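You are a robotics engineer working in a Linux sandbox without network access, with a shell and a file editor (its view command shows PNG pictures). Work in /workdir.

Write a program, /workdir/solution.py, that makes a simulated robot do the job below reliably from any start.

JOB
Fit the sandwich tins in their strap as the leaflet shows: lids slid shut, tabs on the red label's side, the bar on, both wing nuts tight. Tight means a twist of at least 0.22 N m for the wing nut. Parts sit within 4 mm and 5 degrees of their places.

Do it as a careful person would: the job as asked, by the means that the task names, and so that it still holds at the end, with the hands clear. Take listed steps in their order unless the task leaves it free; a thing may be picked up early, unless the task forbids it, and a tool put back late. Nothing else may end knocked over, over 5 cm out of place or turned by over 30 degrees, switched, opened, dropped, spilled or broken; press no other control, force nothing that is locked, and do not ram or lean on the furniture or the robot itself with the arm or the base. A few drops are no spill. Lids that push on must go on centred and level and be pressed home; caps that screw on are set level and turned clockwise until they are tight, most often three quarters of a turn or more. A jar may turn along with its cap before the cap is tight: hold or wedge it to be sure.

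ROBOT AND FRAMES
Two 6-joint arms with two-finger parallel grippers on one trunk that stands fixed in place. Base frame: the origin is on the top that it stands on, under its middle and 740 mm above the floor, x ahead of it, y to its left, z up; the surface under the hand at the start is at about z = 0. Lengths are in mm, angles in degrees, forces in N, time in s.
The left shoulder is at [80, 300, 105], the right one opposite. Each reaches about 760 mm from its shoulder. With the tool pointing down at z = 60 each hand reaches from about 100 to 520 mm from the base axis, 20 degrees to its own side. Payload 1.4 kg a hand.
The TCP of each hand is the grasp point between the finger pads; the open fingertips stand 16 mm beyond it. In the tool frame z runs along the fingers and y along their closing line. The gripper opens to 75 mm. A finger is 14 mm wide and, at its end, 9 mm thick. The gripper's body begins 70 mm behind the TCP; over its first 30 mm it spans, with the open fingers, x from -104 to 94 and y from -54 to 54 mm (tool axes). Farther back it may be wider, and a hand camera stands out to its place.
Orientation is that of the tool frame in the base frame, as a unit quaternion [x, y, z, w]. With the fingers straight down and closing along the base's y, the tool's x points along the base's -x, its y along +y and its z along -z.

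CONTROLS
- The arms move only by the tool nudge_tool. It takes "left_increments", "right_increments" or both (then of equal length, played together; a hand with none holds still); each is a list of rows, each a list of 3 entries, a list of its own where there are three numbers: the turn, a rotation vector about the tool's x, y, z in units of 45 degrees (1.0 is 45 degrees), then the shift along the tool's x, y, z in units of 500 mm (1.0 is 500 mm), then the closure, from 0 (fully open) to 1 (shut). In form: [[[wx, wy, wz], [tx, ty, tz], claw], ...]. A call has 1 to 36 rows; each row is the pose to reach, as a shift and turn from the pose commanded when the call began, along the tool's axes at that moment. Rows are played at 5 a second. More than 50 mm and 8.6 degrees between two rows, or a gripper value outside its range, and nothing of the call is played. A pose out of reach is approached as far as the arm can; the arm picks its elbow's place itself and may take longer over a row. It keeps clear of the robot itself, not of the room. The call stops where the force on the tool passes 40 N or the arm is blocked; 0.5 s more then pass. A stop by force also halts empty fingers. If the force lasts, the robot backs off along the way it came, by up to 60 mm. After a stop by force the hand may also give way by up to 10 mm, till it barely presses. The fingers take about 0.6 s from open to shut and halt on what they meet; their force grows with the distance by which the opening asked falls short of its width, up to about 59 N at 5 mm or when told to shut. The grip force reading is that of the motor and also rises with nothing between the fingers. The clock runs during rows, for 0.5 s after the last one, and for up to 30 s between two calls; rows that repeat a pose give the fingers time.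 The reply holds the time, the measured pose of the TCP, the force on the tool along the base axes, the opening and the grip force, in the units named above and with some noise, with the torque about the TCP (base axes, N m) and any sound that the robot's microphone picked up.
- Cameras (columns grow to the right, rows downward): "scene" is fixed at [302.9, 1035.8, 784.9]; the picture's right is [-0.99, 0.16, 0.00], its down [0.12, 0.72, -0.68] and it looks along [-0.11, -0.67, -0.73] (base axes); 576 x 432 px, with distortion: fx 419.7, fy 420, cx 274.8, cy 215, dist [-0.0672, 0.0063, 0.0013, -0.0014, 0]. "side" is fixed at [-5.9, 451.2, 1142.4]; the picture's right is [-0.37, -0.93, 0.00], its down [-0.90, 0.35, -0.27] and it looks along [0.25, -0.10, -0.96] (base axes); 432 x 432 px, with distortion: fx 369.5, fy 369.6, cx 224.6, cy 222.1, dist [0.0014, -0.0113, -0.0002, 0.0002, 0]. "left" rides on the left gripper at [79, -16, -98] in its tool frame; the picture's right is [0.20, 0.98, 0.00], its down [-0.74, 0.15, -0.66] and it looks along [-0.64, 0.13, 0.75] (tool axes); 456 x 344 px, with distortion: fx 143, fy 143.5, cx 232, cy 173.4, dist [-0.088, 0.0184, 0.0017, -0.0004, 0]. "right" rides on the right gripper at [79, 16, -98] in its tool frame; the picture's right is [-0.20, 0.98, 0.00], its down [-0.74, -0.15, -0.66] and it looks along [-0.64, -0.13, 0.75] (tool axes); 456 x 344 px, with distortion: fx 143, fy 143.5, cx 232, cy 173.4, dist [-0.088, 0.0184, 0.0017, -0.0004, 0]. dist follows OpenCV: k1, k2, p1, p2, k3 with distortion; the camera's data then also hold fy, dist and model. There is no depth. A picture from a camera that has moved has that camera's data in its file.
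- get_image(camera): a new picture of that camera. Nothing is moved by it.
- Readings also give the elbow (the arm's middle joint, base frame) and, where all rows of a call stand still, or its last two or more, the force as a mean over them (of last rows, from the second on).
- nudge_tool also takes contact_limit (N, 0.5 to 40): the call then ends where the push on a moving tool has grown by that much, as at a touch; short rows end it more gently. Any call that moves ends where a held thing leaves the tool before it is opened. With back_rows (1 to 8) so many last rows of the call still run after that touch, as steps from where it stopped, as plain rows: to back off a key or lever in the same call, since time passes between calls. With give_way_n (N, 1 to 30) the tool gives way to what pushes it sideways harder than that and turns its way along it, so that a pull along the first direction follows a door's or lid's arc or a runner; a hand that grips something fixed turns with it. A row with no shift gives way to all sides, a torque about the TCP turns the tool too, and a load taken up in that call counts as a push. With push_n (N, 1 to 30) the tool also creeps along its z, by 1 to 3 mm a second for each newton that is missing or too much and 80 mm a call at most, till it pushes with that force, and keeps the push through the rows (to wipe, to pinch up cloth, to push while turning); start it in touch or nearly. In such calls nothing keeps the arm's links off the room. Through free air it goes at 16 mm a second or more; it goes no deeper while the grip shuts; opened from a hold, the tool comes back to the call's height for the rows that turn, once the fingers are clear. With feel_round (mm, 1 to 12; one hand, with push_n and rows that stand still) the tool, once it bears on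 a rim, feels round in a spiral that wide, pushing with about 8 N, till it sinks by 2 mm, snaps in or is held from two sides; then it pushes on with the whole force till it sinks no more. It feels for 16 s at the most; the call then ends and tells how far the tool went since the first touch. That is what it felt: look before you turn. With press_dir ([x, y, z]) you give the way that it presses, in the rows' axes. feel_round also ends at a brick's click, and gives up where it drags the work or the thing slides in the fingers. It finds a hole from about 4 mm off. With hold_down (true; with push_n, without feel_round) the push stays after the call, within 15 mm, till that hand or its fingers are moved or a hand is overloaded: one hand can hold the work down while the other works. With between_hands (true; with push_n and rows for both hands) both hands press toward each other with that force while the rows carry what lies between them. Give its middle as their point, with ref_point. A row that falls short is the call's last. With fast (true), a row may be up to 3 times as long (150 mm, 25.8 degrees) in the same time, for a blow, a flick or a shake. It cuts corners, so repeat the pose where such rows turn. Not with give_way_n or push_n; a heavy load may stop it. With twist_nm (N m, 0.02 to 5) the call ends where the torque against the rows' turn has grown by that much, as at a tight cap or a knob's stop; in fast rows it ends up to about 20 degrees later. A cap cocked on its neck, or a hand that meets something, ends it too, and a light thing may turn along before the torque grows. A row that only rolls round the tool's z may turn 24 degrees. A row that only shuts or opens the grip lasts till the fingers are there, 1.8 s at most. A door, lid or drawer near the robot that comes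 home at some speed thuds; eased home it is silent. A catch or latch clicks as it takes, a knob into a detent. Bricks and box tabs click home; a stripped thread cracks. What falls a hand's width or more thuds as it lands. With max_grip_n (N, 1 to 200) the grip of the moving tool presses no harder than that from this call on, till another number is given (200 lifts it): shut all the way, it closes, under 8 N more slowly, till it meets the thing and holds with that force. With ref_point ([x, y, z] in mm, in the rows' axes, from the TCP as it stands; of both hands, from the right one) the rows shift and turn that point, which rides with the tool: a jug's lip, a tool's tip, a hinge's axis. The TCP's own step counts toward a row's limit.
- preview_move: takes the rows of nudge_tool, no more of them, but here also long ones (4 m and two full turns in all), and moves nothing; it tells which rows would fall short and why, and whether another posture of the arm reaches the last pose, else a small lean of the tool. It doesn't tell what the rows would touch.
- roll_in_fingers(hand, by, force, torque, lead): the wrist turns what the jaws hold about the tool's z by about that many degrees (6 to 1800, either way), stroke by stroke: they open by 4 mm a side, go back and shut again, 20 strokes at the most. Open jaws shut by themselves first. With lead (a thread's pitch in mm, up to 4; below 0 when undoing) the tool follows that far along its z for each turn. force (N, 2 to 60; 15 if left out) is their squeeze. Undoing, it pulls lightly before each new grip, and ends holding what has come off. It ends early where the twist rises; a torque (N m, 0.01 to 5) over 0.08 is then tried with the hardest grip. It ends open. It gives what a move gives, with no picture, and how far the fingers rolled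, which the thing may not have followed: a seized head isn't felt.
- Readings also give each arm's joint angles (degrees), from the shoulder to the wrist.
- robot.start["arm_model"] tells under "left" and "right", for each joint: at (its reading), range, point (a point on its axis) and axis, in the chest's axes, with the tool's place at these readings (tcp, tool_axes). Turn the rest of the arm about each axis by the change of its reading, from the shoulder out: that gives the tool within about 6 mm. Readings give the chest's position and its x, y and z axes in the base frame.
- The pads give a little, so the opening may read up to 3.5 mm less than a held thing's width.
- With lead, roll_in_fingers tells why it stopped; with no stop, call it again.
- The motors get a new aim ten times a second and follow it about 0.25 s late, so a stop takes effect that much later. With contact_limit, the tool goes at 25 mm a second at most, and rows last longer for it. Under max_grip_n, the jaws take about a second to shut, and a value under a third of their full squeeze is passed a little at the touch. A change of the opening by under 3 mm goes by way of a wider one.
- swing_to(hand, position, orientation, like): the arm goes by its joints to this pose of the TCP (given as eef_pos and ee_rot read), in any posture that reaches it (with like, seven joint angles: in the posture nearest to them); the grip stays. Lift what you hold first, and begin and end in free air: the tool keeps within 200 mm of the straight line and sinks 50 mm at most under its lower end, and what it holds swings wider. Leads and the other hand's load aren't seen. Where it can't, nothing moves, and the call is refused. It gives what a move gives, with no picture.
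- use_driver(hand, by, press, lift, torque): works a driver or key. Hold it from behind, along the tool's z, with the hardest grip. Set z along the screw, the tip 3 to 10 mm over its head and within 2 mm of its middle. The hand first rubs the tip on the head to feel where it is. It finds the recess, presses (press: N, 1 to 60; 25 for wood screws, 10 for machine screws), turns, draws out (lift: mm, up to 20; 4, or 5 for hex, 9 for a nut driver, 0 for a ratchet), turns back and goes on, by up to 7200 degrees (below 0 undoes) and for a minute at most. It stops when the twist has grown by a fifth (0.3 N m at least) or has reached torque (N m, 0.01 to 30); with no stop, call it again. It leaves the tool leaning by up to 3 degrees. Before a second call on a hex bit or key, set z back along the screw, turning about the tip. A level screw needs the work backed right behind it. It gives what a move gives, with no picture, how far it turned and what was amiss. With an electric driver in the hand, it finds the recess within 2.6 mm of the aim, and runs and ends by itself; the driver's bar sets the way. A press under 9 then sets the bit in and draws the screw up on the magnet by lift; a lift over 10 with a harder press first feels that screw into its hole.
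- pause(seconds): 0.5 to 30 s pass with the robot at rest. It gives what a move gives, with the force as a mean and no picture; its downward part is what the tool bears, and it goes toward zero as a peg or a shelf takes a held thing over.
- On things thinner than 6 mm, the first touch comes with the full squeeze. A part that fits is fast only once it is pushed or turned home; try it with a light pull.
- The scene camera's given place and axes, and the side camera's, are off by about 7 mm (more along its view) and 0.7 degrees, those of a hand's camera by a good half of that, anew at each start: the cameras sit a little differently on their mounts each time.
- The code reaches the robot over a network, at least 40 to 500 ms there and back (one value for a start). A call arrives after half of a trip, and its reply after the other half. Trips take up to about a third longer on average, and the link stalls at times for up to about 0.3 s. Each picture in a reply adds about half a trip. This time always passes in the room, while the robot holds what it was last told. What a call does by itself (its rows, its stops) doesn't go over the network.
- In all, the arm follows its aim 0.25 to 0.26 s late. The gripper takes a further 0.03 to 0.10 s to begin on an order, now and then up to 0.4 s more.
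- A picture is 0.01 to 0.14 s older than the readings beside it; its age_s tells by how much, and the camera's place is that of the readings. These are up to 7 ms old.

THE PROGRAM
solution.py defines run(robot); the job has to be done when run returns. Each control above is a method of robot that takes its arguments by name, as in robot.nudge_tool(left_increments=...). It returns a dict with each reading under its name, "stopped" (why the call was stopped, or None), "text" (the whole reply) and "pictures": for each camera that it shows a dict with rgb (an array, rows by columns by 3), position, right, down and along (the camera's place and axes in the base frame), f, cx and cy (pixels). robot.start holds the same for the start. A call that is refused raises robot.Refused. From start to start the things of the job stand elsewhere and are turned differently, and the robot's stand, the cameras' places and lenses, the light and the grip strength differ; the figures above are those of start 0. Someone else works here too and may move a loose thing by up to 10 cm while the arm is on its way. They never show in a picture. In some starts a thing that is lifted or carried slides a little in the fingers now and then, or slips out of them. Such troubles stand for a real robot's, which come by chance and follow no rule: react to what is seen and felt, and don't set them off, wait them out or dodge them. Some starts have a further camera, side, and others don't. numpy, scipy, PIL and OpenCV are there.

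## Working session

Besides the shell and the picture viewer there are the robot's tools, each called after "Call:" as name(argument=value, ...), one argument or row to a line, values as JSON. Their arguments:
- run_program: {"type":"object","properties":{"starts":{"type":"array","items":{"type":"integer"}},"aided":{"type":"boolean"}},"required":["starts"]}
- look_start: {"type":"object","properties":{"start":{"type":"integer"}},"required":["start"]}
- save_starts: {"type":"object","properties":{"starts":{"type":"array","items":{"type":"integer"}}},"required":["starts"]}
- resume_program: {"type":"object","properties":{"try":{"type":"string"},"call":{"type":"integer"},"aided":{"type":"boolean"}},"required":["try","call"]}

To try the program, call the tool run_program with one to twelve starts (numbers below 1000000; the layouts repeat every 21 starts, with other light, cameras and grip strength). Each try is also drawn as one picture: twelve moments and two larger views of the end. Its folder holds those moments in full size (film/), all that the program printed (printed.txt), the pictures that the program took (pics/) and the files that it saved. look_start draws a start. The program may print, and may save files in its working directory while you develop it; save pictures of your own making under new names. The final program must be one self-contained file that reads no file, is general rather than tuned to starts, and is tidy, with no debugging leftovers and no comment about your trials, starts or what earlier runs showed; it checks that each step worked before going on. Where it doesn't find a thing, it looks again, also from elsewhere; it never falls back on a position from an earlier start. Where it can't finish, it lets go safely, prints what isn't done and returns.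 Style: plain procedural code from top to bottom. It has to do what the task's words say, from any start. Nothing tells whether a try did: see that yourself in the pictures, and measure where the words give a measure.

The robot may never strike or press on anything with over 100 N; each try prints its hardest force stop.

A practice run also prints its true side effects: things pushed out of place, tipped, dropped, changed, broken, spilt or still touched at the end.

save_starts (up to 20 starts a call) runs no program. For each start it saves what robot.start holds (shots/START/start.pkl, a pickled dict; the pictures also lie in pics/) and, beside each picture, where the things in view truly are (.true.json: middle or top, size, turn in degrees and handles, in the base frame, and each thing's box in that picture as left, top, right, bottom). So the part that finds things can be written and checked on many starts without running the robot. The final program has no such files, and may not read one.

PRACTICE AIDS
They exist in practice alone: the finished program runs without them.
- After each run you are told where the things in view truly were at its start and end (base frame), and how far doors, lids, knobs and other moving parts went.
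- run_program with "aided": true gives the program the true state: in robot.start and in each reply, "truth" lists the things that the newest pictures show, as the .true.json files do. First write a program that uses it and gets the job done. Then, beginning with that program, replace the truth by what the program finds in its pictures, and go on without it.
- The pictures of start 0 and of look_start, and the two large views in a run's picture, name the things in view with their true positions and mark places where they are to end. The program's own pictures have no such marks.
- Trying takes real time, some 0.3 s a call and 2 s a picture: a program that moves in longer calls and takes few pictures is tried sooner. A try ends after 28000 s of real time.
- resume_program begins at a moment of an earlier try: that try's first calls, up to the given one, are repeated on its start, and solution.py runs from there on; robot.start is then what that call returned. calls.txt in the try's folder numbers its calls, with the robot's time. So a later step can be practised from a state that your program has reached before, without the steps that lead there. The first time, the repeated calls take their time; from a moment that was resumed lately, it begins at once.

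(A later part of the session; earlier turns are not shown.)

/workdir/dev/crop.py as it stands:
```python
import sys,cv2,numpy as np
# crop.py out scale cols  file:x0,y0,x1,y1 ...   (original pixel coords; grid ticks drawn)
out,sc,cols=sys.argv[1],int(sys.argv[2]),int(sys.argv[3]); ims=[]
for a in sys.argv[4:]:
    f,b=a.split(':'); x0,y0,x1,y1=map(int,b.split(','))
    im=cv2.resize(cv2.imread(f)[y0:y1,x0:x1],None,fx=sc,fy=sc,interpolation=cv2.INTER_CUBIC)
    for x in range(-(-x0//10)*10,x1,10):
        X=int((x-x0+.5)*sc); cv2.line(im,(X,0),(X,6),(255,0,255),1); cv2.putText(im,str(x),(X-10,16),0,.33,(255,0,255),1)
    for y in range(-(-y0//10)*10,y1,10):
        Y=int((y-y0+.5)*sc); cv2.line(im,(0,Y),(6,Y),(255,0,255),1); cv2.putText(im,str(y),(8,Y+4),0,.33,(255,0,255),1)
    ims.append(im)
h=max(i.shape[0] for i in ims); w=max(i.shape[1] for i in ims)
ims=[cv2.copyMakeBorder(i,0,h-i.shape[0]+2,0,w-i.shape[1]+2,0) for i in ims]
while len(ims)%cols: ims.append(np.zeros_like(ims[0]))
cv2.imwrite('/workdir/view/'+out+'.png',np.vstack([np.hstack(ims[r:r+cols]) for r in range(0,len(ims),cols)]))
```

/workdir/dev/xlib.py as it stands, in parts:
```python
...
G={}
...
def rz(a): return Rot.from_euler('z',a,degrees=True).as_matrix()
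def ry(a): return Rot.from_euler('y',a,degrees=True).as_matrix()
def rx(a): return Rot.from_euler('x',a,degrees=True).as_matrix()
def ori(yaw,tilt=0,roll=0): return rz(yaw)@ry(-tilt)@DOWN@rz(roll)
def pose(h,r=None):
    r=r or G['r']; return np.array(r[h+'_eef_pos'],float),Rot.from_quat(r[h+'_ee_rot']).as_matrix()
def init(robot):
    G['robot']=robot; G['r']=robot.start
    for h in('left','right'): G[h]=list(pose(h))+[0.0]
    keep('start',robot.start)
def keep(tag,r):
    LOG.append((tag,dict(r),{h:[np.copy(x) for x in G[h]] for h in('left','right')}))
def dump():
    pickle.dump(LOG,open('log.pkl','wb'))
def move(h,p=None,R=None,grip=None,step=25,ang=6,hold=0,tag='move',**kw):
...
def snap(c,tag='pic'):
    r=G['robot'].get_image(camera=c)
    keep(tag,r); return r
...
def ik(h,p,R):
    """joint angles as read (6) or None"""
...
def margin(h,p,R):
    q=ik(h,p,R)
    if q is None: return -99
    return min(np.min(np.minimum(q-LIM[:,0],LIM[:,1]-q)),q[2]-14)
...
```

View /workdir/view/a.png

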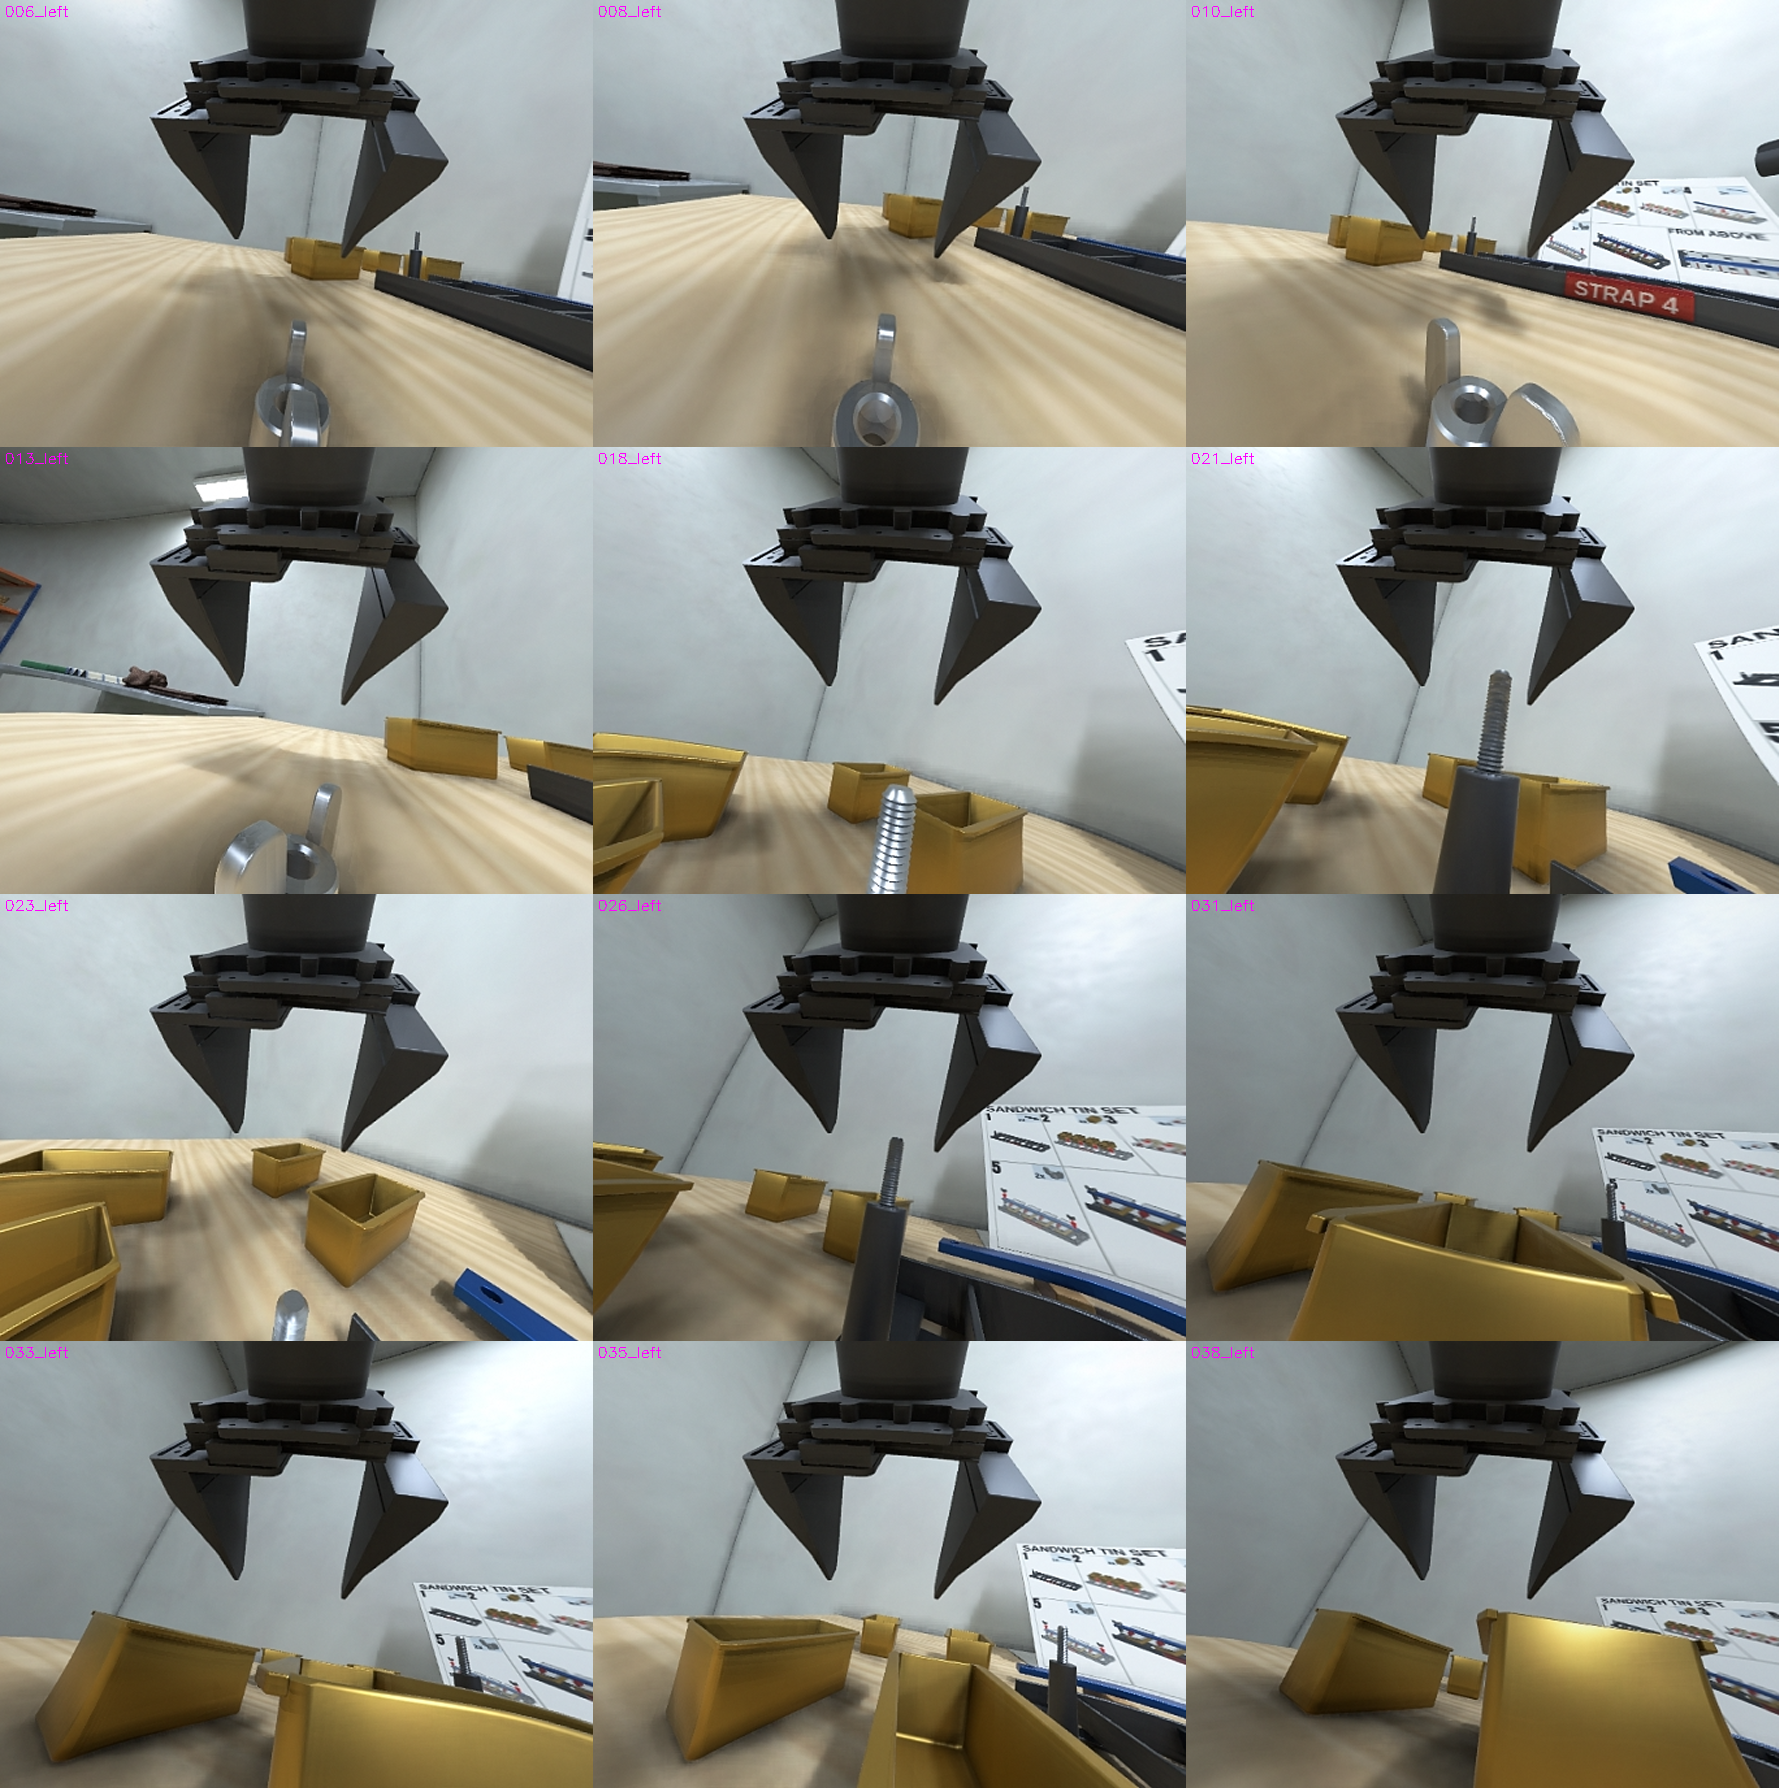

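View /workdir/view/b.png

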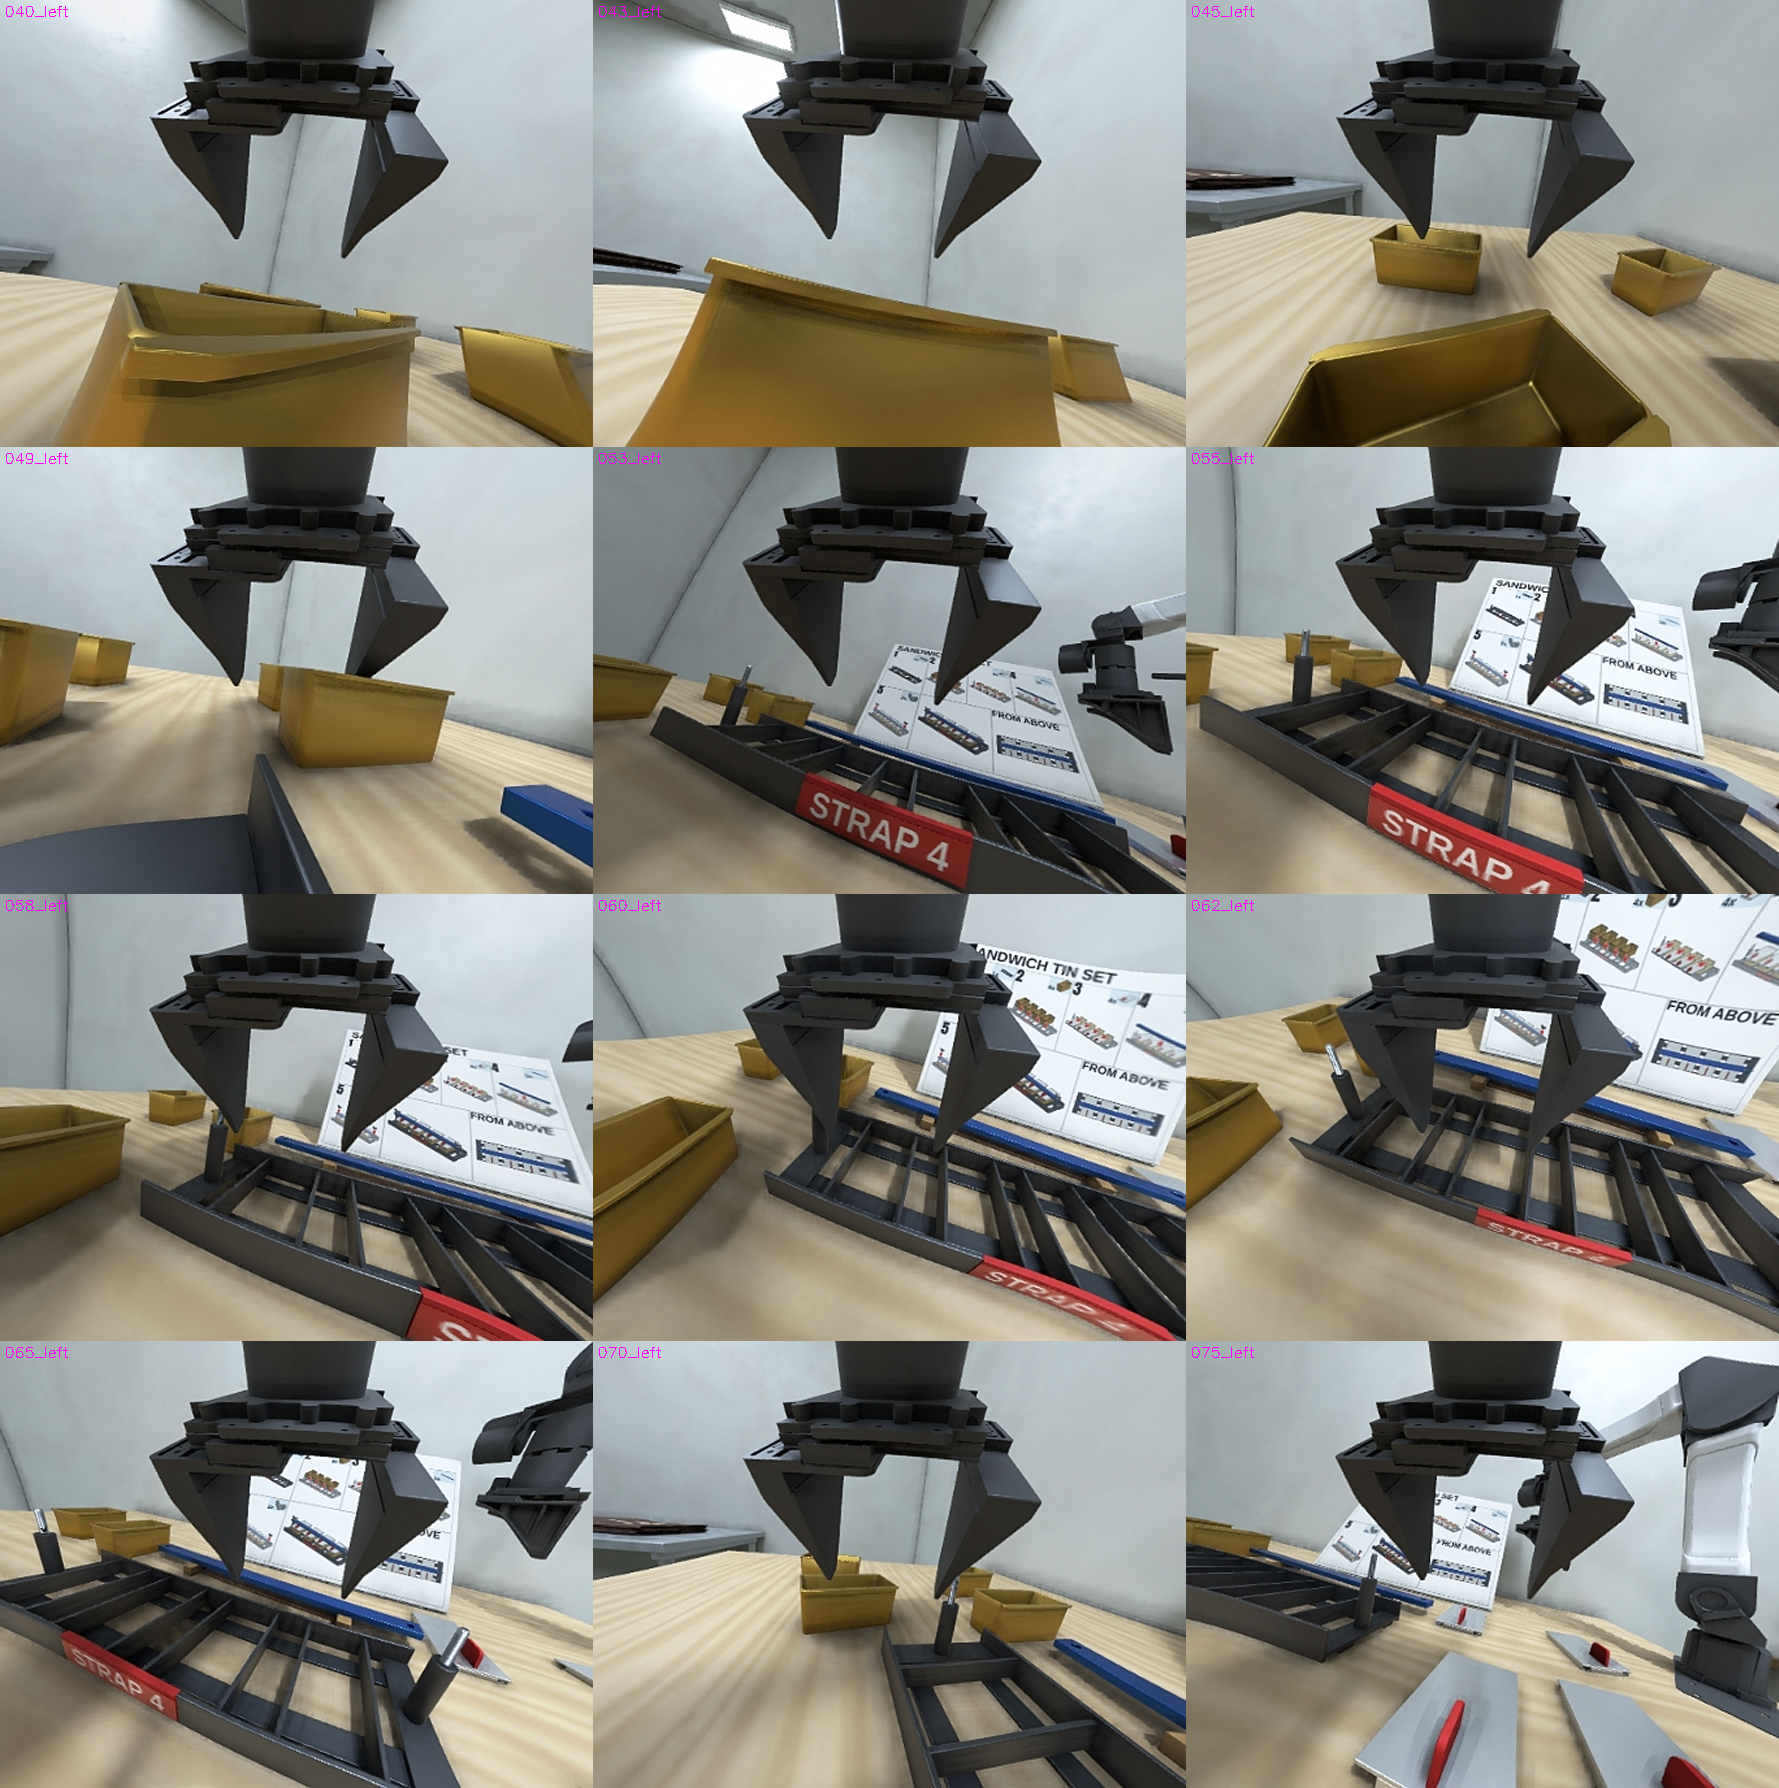

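```bash
cd /workdir/dev; cat >> xlib.py <<'EOF'
def fk(h,q):
    s=1 if h=='left' else -1
    A=rz(-s*q[0]); p=np.array([60,300*s,105.])+A@[20,0,0]
    p=p+A@ry(q[1])@[0,0,264.]+A@ry(q[1]+q[2]-13.76)@[0,0,252.25]
    B=A@ry(q[1]+q[2]+q[3]); p=p+B@[0,0,74.]
    R=B@rx(-s*(q[4]-90))@rz(-s*q[5])
    return p+R@[44.,0,166.3],R
def go(h,p,R,grip=None,tag='go',**kw):
    p0,R0,g0=G[h]; g=g0 if grip is None else grip
    qa,qb=ik(h,p0,R0),ik(h,np.array(p,float),R)
    n=1
    while True:
        P=[fk(h,qa+(qb-qa)*k/n) for k in range(n+1)]
        if all(np.linalg.norm(a[0]-b[0])<35 and np.degrees(Rot.from_matrix(a[1].T@b[1]).magnitude())<7.5 for a,b in zip(P,P[1:])): break
        n+=1
    for k in range(0,n,36):
        p0,R0,_=G[h]; part=P[k+1:k+37]
        rows=[[list(np.degrees(Rot.from_matrix(R0.T@b).as_rotvec())/45),list(R0.T@(a-p0)/500),float(g)] for a,b in part]
        r=G['robot'].nudge_tool(**{h+'_increments':rows},**kw)
        G['r']=r; G[h]=[part[-1][0],part[-1][1],g]
    pm,Rm=pose(h)
    notes=[l for l in r['text'].split('\n') if not any(l.startswith(k) for k in ('clock','left_','right_','chest','left joints','right joints'))]
    print(tag,np.round(p),'dq',(qb-qa).round(0),'qerr',(ik(h,pm,Rm)-qb).round(2),notes)
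    keep(tag,r)
    return r
EOF
cat > x5.py <<'EOF'
def run(robot):
    init(robot)
    st=[t for t in robot.start['truth'] if t['name']=='tin strap'][0]
    c=np.array(st['centre'][:2]+[0.]); A=rz(st['yaw']+90); y0=st['yaw']+90
    rng=np.random.default_rng(1)
    go('left',[330,330,190],ori(5,25))
    go('left',[350,420,250],ori(30,65))
    for g in (0,.25,.6,.9,1,0):
        move('left',grip=g,hold=3); snap('left','finger')
    go('left',[330,330,170],ori(5,20))
    n=0
    while n<26:
        p=c+A@[rng.uniform(-90,70),rng.uniform(-190,190),rng.uniform(105,160)]
        roll=rng.uniform(-100,100) if n%2 else rng.uniform(-20,20)
        R=rz(y0)@rx(rng.uniform(-12,12))@ori(0,rng.uniform(-15,20),roll)
        C=p+R@[79,-16,-98]
        if margin('left',p,R)<3 or np.hypot(C[0]-60,C[1]-300)<120: continue
        qa,qb=ik('left',*G['left'][:2]),ik('left',p,R)
        mid=[fk('left',qa+(qb-qa)*t) for t in np.linspace(0,1,10)]
        if min(m[0][2] for m in mid)<104 or min(np.hypot(*(m[0]+m[1]@[79,-16,-98]-[60,300,0])[:2]) for m in mid)<110: continue
        go('left',p,R); snap('left'); n+=1
        if n in (6,13):
            for j in range(6):
                for sgn in (1,-1):
                    q=ik('left',p,R); q[j]+=3*sgn
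                    if margin('left',*fk('left',q))<0 or fk('left',q)[0][2]<98: q=ik('left',p,R)
                    go('left',*fk('left',q),tag='off'); go('left',p,R,tag='back'); snap('left','back%d%+d'%(j,sgn))
            r=robot.swing_to(hand='left',position=list(p+[0,0,3]),orientation=list(Rot.from_matrix(R).as_quat())); print(r['text'][:300]); G['r']=r; G['left'][0]=p+[0,0,3]
        if n==13 and 0: break
    dump()
EOF
cat xlib.py x5.py > ../solution.py
```

```text
(no output)
```

Call:
run_program(
  starts=[0,4],
  aided=true,
)

```text
start 0: the program ran to its end; ended at 152 s after 141 calls; force stops 0; side effects: none; picture: runs/009_start0/film.png
truly, at the start (base frame, mm): tin strap middle [315.0, 256.0, 39.0], turned -84.0 degrees; sandwich tin middle [217.0, 550.0, 24.0], turned -91.0 degrees; sliding lid middle [263.0, 6.0, 13.0], turned -95.0 degrees; sandwich tin middle [259.0, 664.0, 24.0], turned -88.0 degrees; sliding lid middle [259.0, -138.0, 13.0], turned -100.0 degrees; sandwich tin middle [374.0, 536.0, 24.0], turned -79.0 degrees; sliding lid middle [412.0, 3.0, 13.0], turned -88.0 degrees; sandwich tin middle [428.0, 678.0, 24.0], turned -72.0 degrees; sliding lid middle [457.0, -115.0, 13.0], turned -83.0 degrees; locking bar middle [433.0, 278.0, 18.0], turned -90.0 degrees; wing nut middle [171.0, 406.0, 11.0], turned -79.0 degrees; wing nut middle [191.0, 194.0, 11.0], turned -88.0 degrees; bar rest middle [433.0, 278.0, 7.0], turned -90.0 degrees; tin strap leaflet middle [586.0, 267.0, 133.0], turned -87.0 degrees
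truly, at the end (base frame, mm): tin strap middle [315.0, 256.0, 39.0], turned -84.0 degrees; sandwich tin middle [217.0, 550.0, 24.0], turned -91.0 degrees; sliding lid middle [263.0, 6.0, 13.0], turned -95.0 degrees; sandwich tin middle [259.0, 664.0, 24.0], turned -88.0 degrees; sliding lid middle [259.0, -138.0, 13.0], turned -100.0 degrees; sandwich tin middle [374.0, 536.0, 24.0], turned -79.0 degrees; sliding lid middle [412.0, 3.0, 13.0], turned -88.0 degrees; sandwich tin middle [428.0, 678.0, 24.0], turned -72.0 degrees; sliding lid middle [457.0, -115.0, 13.0], turned -83.0 degrees; locking bar middle [433.0, 278.0, 18.0], turned -90.0 degrees; wing nut middle [171.0, 406.0, 11.0], turned -79.0 degrees; wing nut middle [191.0, 194.0, 11.0], turned -88.0 degrees; bar rest middle [433.0, 278.0, 7.0], turned -90.0 degrees; tin strap leaflet middle [586.0, 267.0, 133.0], turned -87.0 degrees
  0.1  -0.05  0.33] []
back [255. 136. 121.] dq [ 0. -0.  0.  3.  0.  0.] qerr [ 0.17  0.07  0.23 -0.58 -0.09  0.24] []
off [260. 144. 119.] dq [ 0. -0.  0. -0.  3.  0.] qerr [ 0.07  0.08 -0.01 -0.29 -0.33 -0.04] []
back [255. 136. 121.] dq [ 0.  0. -0.  0. -3.  0.] qerr [-0.07  0.19 -0.01 -0.18  0.23 -0.14] []
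off [250. 129. 123.] dq [ 0.  0.  0.  0. -3.  0.] qerr [-0.08  0.21  0.05 -0.04  0.23 -0.09] []
back [255. 136. 121.] dq [ 0. -0.  0. -0.  3.  0.] qerr [ 0.09  0.33  0.08 -0.29 -0.14  0.15] []
off [255. 134. 121.] dq [0. 0. 0. 0. 0. 3.] qerr [ 0.09  0.42 -0.06 -0.15 -0.06 -0.19] []
back [255. 136. 121.] dq [ 0. -0.  0. -0.  0. -3.] qerr [ 0.09  0.2   0.11 -0.2   0.04  0.48] []
off [254. 139. 120.] dq [ 0.  0.  0. -0.  0. -3.] qerr [-0.15  0.32 -0.03 -0.1  -0.08  0.14] []
back [255. 136. 121.] dq [ 0. -0.  0.  0.  0.  3.] qerr [ 0.11  0.16 -0.04 -0.01  0.   -0.18] []
clock: 114.2
left_eef_pos: [255.0, 135.9, 123.1]
left_ee_rot: [-0.118, 0.991, -0.04, 0.044]
left_wrist_force: [-0.5, 0.8, -1.3]
left_wrist_torque: [-0.04, -0.01, 0.01]
left_grip_width: 75.0
left_grasp_force: 0.0
left_joint angles: [32.7, -3.9, 0.0, 108.4, 68.7, 89.7, 46.3]
left_elbow: [60.1, 297.9, 
go [369. 367. 149.] dq [-37.   4.  -8.  -6.   3. -98.] qerr [-0.37  0.53 -0.6   0.57 -0.39 -0.03] []
go [335. 258. 109.] dq [  7.  20. -12.  19. -11.  59.] qerr [-0.14 -0.31  0.44 -0.18  0.42 -0.52] []
go [295. 363. 121.] dq [ -9. -12.  11.   1.   9. -61.] qerr [-0.11 -0.04 -0.11 -0.14 -0.32  0.09] []
go [383. 226. 121.] dq [ 16.   3.  -6. -20.  -6.  57.] qerr [-0.2   0.09 -0.19  0.25  0.18 -0.24] []
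go [260. 209. 118.] dq [ 28. -29.  30.  -3.  17. -29.] qerr [-0.25  0.46 -0.45  0.05 -0.61  0.19] []
go [317. 330. 134.] dq [-48.   9. -12.   1. -15.  30.] qerr [-0.21  0.24 -0.06 -0.22 -0.02 -0.51] []
go [238. 434. 147.] dq [-24.   9. -10.  19.   7.  -5.] qerr [ 0.12 -0.46  0.19  0.06 -0.29  0.25] []
go [286. 254. 106.] dq [48.  9.  1. -2.  5. 21.] qerr [ 0.02  0.16 -0.52  0.55 -0.33 -0.17] []
go [347. 237. 117.] dq [ -1.   2.  -7.  -3. -21. -84.] qerr [ 0.11 -0.11  0.44 -0.23  0.24  0.17] []
go [273. 351. 106.] dq [-28. -12.  16.  -5.   9.  56.] qerr [ 0.06  0.35 -0.21  0.1  -0.16 -0.43] []
go [257. 144. 136.] dq [ 50.   3. -10.   9.  13.  70.] qerr [-0.16 -0.13  0.02 -0.1  -0.28 -0.51] []
go [219. 423. 135.] dq [ -68.  -13.   12.   -5.  -11. -101.] qerr [ 0.16 -0.3  -0.    0.31  0.28  0.44] []
go [243. 129. 142.] dq [ 75.   0.  -1. -11.  11.  72.] qerr [ 0.01  0.36 -0.46  0.29 -0.1  -0.27] []

start 4: the program ran to its end; ended at 127 s after 141 calls; force stops 0; side effects: none; picture: runs/009_start4/film.png
truly, at the start (base frame, mm): tin strap middle [319.0, 258.0, 39.0], turned -95.0 degrees; sandwich tin middle [270.0, 542.0, 24.0], turned -69.0 degrees; sliding lid middle [232.0, -4.0, 13.0], turned -90.0 degrees; sandwich tin middle [221.0, 665.0, 24.0], turned -109.0 degrees; sliding lid middle [223.0, -113.0, 13.0], turned -105.0 degrees; sandwich tin middle [409.0, 531.0, 24.0], turned -90.0 degrees; sliding lid middle [403.0, 6.0, 13.0], turned -83.0 degrees; sandwich tin middle [363.0, 643.0, 24.0], turned -106.0 degrees; sliding lid middle [354.0, -141.0, 13.0], turned -98.0 degrees; locking bar middle [433.0, 270.0, 18.0], turned -90.0 degrees; wing nut middle [158.0, 415.0, 11.0], turned -77.0 degrees; wing nut middle [145.0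, 134.0, 11.0], turned -46.0 degrees; bar rest middle [433.0, 270.0, 7.0], turned -90.0 degrees; tin strap leaflet middle [600.0, 297.0, 133.0], turned -84.0 degrees
truly, at the end (base frame, mm): tin strap middle [319.0, 258.0, 39.0], turned -95.0 degrees; sandwich tin middle [270.0, 542.0, 24.0], turned -69.0 degrees; sliding lid middle [232.0, -4.0, 13.0], turned -90.0 degrees; sandwich tin middle [221.0, 665.0, 24.0], turned -109.0 degrees; sliding lid middle [223.0, -113.0, 13.0], turned -105.0 degrees; sandwich tin middle [409.0, 531.0, 24.0], turned -90.0 degrees; sliding lid middle [403.0, 6.0, 13.0], turned -83.0 degrees; sandwich tin middle [363.0, 643.0, 24.0], turned -106.0 degrees; sliding lid middle [354.0, -141.0, 13.0], turned -98.0 degrees; locking bar middle [433.0, 270.0, 18.0], turned -90.0 degrees; wing nut middle [158.0, 415.0, 11.0], turned -77.0 degrees; wing nut middle [145.0, 134.0, 11.0], turned -46.0 degrees; bar rest middle [433.0, 270.0, 7.0], turned -90.0 degrees; tin strap leaflet middle [600.0, 297.0, 133.0], turned -84.0 degrees
  0.2  -0.05  0.2   0.06  0.24] []
back [380. 155. 119.] dq [-0.  0.  0.  3.  0. -0.] qerr [ 0.18  0.34 -0.29 -0.29  0.03  0.23] []
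off [383. 163. 118.] dq [ 0. -0.  0.  0.  3.  0.] qerr [ 0.01  0.33 -0.28 -0.14 -0.36  0.22] []
back [380. 155. 119.] dq [-0.  0.  0.  0. -3. -0.] qerr [ 0.1   0.02  0.18 -0.12  0.13  0.25] []
off [376. 147. 121.] dq [ 0.  0. -0.  0. -3.  0.] qerr [ 0.15  0.17 -0.26  0.14  0.44  0.14] []
back [380. 155. 119.] dq [ 0. -0.  0. -0.  3. -0.] qerr [ 0.09  0.19 -0.44  0.29 -0.26  0.05] []
off [380. 153. 119.] dq [ 0.  0. -0.  0.  0.  3.] qerr [-0.01  0.36 -0.54  0.31 -0.19 -0.39] []
back [380. 155. 119.] dq [ 0. -0.  0. -0.  0. -3.] qerr [-0.18  0.33 -0.48  0.19 -0.29  0.02] []
off [379. 157. 119.] dq [ 0.  0. -0.  0.  0. -3.] qerr [-0.09  0.06 -0.06  0.15 -0.25  0.08] []
back [380. 155. 119.] dq [-0. -0.  0. -0.  0.  3.] qerr [ 0.17  0.22 -0.28  0.25  0.05 -0.03] []
clock: 97.0
left_eef_pos: [380.5, 154.6, 121.8]
left_ee_rot: [-0.108, 0.988, -0.069, 0.09]
left_wrist_force: [-0.4, 0.1, -1.4]
left_wrist_torque: [0.02, -0.01, 0.0]
left_grip_width: 75.0
left_grasp_force: 0.1
left_joint angles: [19.3, 13.5, 0.0, 90.0, 63.7, 87.3, 32.2]
left_elbow: [137.2, 272.5, 362
go [328. 116. 126.] dq [12.  7. -9. 16.  7. 10.] qerr [ 0.03 -0.29  0.53 -0.63 -0.21 -0.2 ] []
go [334. 386. 145.] dq [-47.  -5.   3.   4.  -4. -57.] qerr [-0.11  0.1   0.06 -0.13  0.14 -0.03] []
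go [237. 152. 121.] dq [ 44. -26.  33. -15.  -2.  76.] qerr [-0.51 -0.12 -0.13  0.26 -0.1  -0.66] []
go [393. 356. 149.] dq [-36.  19. -25.  -4.   1. -84.] qerr [-0.05 -0.16  0.18  0.09 -0.09  0.11] []
go [339. 256. 109.] dq [12. 14. -5. 19. -5. 24.] qerr [-0.02  0.25 -1.01  0.57  0.14 -0.14] []
go [319. 367. 121.] dq [-14.  -5.   4.   0.  10. -25.] qerr [ 0.13 -0.01 -0.1   0.   -0.21  0.48] []
go [380. 215. 121.] dq [ 27.  -9.   8. -21.  -9. -31.] qerr [ 0.2   0.13 -0.04  0.19  0.3   0.66] []
go [335. 330. 134.] dq [-27. -12.   9.  -2.  -1.  49.] qerr [ 0.17 -0.03 -0.09  0.41  0.09 -0.35] []
go [278. 448. 147.] dq [-21.  12. -15.  19.  10.  -2.] qerr [-0.79  0.07 -0.63  0.19 -0.31 -0.68] []
go [290. 262. 106.] dq [45.  0. 11. -3.  7. 19.] qerr [-0.   -0.09  0.34 -0.34 -0.26 -0.27] []
go [347. 234. 117.] dq [ -0.   3.  -8.   1. -22. -84.] qerr [ 0.13 -0.2   0.33 -0.22  0.09  0.42] []
go [381. 162. 152.] dq [ 12.  14. -25.   5.  21.  88.] qerr [ 0.12  0.18 -0.59  0.29 -0.27 -0.1 ] []
go [296. 360. 106.] dq [-41. -21.  37. -12. -13. -25.] qerr [ 0.03  0.32  0.15 -0.27  0.12  0.42] []
```

```bash
cd /workdir; P=runs/009_start4/pics; F=($(ls $P/*left.png | tail -n +2 | head -6)); echo ${F[@]}; python3 dev/crop.py a 3 2 ${F[0]}:100,130,360,344 ${F[2]}:100,130,360,344 ${F[3]}:100,130,360,344 ${F[4]}:100,130,360,344; sed -n 1,45p runs/009_start4/printed.txt | cut -c1-140
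```

```text
runs/009_start4/pics/004_left.png runs/009_start4/pics/007_left.png runs/009_start4/pics/009_left.png runs/009_start4/pics/011_left.png runs/009_start4/pics/014_left.png runs/009_start4/pics/016_left.png
go [330 330 190] dq [ -7. -37.  29. -17.  -0.  -2.] qerr [ 0.18  0.77 -0.77  0.37  0.17  0.19] []
go [350 420 250] dq [-11. -22.  21. -38.  12.   7.] qerr [-0.07 -0.14 -0.16  0.58 -0.5  -0.52] []
move left cmd [350. 420. 250.] err [-1.3 -1.2 -0.2] [ 0.1  0.4 -0.6] F [0.6, 0.8, 0.9] T [-0.01, 0.01, -0.02] w 74.6 0.1 t 4.8 stop None []
move left cmd [350. 420. 250.] err [-1.2 -1.1 -0.2] [ 0.   0.4 -0.4] F [0.4, 0.3, -0.2] T [0.02, 0.02, -0.01] w 55.9 0.0 t 6.6 stop None []
move left cmd [350. 420. 250.] err [-0.6 -0.7  0.1] [ 0.   0.4 -0.2] F [-0.3, -0.1, -0.8] T [0.02, -0.03, -0.02] w 30.1 0.2 t 8.4 stop None 
move left cmd [350. 420. 250.] err [-0.9  0.2 -0.2] [-0.   0.2 -0.3] F [1.2, 0.2, 1.0] T [-0.03, 0.02, 0.02] w 7.9 0.2 t 10.2 stop None []
move left cmd [350. 420. 250.] err [-0.9  0.2 -0.2] [-0.1  0.2 -0.2] F [0.1, -0.6, -0.2] T [-0.03, -0.01, 0.0] w 0.1 38.9 t 11.9 stop None [
move left cmd [350. 420. 250.] err [-0.9  0.1 -0.2] [-0.   0.2 -0.3] F [0.3, 0.7, 0.6] T [0.02, -0.04, 0.02] w 75.0 0.1 t 13.9 stop None []
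go [330 330 170] dq [ 11.  25. -20.  39. -12.  -7.] qerr [-0.1   0.06 -0.04  0.02  0.15 -0.  ] []
go [326. 429. 113.] dq [-16.  22. -10.  10.  -3. -44.] qerr [-0.28  0.07 -0.61  0.35  0.06  0.06] []
go [358. 220. 135.] dq [ 33. -11.   7.  -1.  10. 145.] qerr [-0.24  0.13 -0.06  0.01 -0.36 -0.73] []
go [291. 370. 122.] dq [ -29.    3.    1.    3.  -14. -121.] qerr [-0.28 -0.02 -0.04 -0.15  0.17  0.08] []
go [254. 173. 146.] dq [ 47. -28.  18. -13.  15.  88.] qerr [-0.42 -0.47 -0.05  0.5  -0.56 -0.93] []
go [390. 338. 135.] dq [-41.  29. -23.  -4. -20. -72.] qerr [ 0.39  0.43 -1.18  0.8   0.32  0.53] []
go [299. 113. 139.] dq [ 60.  -2.   2.   5.  26. -10.] qerr [ 0.23  0.56 -0.34 -0.44 -0.39  0.39] []
off [289. 101. 139.] dq [3. 0. 0. 0. 0. 0.] qerr [ 0.3   0.49 -0.14 -0.55  0.03  0.4 ] []
back [299. 113. 139.] dq [-3.  0.  0.  0.  0. -0.] qerr [ 0.11  0.27  0.25 -0.48 -0.15  0.12] []
off [308. 126. 139.] dq [-3.  0. -0.  0.  0.  0.] qerr [ 0.08  0.22 -0.01 -0.28 -0.03  0.12] []
back [299. 113. 139.] dq [ 3. -0.  0.  0.  0. -0.] qerr [ 0.04  0.32 -0.25 -0.08 -0.    0.29] []
off [300. 112. 125.] dq [ 0.  3.  0. -0.  0. -0.] qerr [-0.09  0.1   0.03 -0.27  0.03 -0.01] []
back [299. 113. 139.] dq [ 0. -3. -0.  0.  0.  0.] qerr [-0.05  0.45  0.19 -0.37 -0.15 -0.11] []
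off [297. 115. 154.] dq [-0. -3.  0. -0.  0. -0.] qerr [ 0.16  0.49  0.05 -0.36 -0.    0.05] []
back [299. 113. 139.] dq [ 0.  3. -0.  0.  0.  0.] qerr [ 0.02  0.19 -0.03 -0.21 -0.03  0.  ] []
off [291. 122. 126.] dq [ 0.  0.  3.  0.  0. -0.] qerr [ 0.24  0.33  0.04 -0.25  0.    0.05] []
back [299. 113. 139.] dq [-0.  0. -3.  0.  0.  0.] qerr [ 0.16  0.2   0.4  -0.3  -0.12 -0.06] []
off [307. 105. 153.] dq [-0.  0. -3.  0.  0. -0.] qerr [ 0.13  0.11  0.33 -0.18 -0.15  0.05] []
back [299. 113. 139.] dq [0. 0. 3. 0. 0. 0.] qerr [ 0.3   0.06  0.09 -0.16 -0.    0.03] []
off [290. 122. 139.] dq [ 0.  0.  0.  3.  0. -0.] qerr [ 0.26 -0.02  0.09 -0.17  0.07  0.03] []
back [299. 113. 139.] dq [ 0.  0.  0. -3.  0.  0.] qerr [ 0.05 -0.11 -0.1   0.49 -0.13 -0.01] []
off [307. 104. 140.] dq [ 0.  0. -0. -3.  0. -0.] qerr [-0.16  0.01 -0.35  0.45 -0.15  0.01] []
back [299. 113. 139.] dq [0. 0. 0. 3. 0. 0.] qerr [-0.14  0.14 -0.71  0.48 -0.05 -0.06] []
off [305. 119. 142.] dq [0. 0. 0. 0. 3. 0.] qerr [-0.18  0.1  -0.56  0.43 -0.57 -0.25] []
back [299. 113. 139.] dq [ 0.  0.  0.  0. -3. -0.] qerr [-0.03 -0.13 -0.18  0.32  0.28 -0.23] []
off [293. 107. 137.] dq [ 0.  0.  0.  0. -3. -0.] qerr [-0.05  0.03 -0.45  0.55  0.24 -0.12] []
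back [299. 113. 139.] dq [0. 0. 0. 0. 3. 0.] qerr [-0.09 -0.11 -0.    0.08 -0.32 -0.17] []
off [297. 112. 139.] dq [0. 0. 0. 0. 0. 3.] qerr [-0.09  0.07 -0.15  0.17 -0.25 -0.52] []
back [299. 113. 139.] dq [ 0.  0.  0.  0.  0. -3.] qerr [ 0.01  0.02 -0.07 -0.03 -0.13  0.1 ] []
off [301. 114. 140.] dq [ 0.  0.  0.  0.  0. -3.] qerr [-0.11  0.34 -0.42  0.11 -0.08  0.18] []
back [299. 113. 139.] dq [0. 0. 0. 0. 0. 3.] qerr [-0.    0.07 -0.08 -0.08 -0.06 -0.27] []
clock: 55.5
left_eef_pos: [299.5, 112.3, 141.7]
left_ee_rot: [0.502, 0.852, 0.084, 0.125]
left_wrist_force: [-1.8, 0.6, -1.7]
left_wrist_torque: [0.01, 0.03, -0.03]
left_grip_width: 75.0
```

View /workdir/view/a.png

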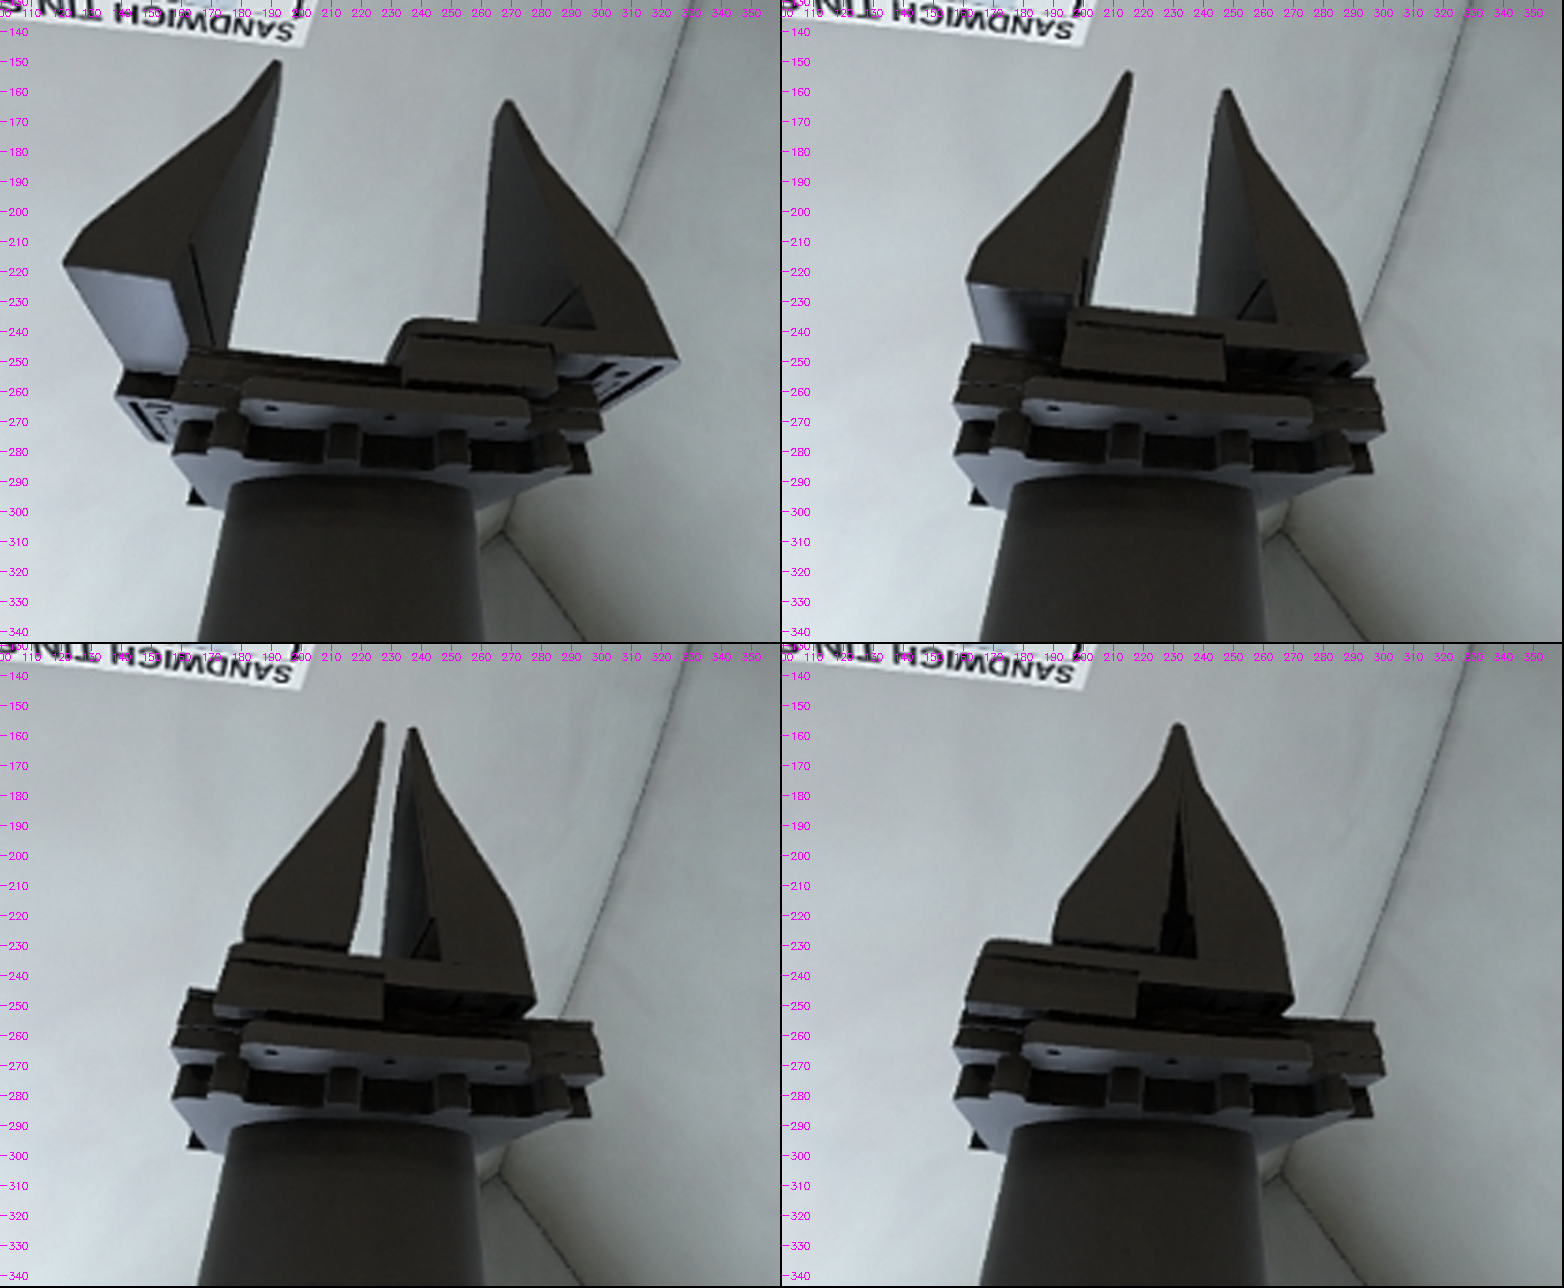

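```bash
cd /workdir; python3 dev/crop.py a 5 1 runs/004_start0/pics/027_left.png:55,55,390,190; python3 dev/crop.py b 4 1 runs/008_start15/pics/065_left.png:60,0,456,230
```

```text
(no output)
```

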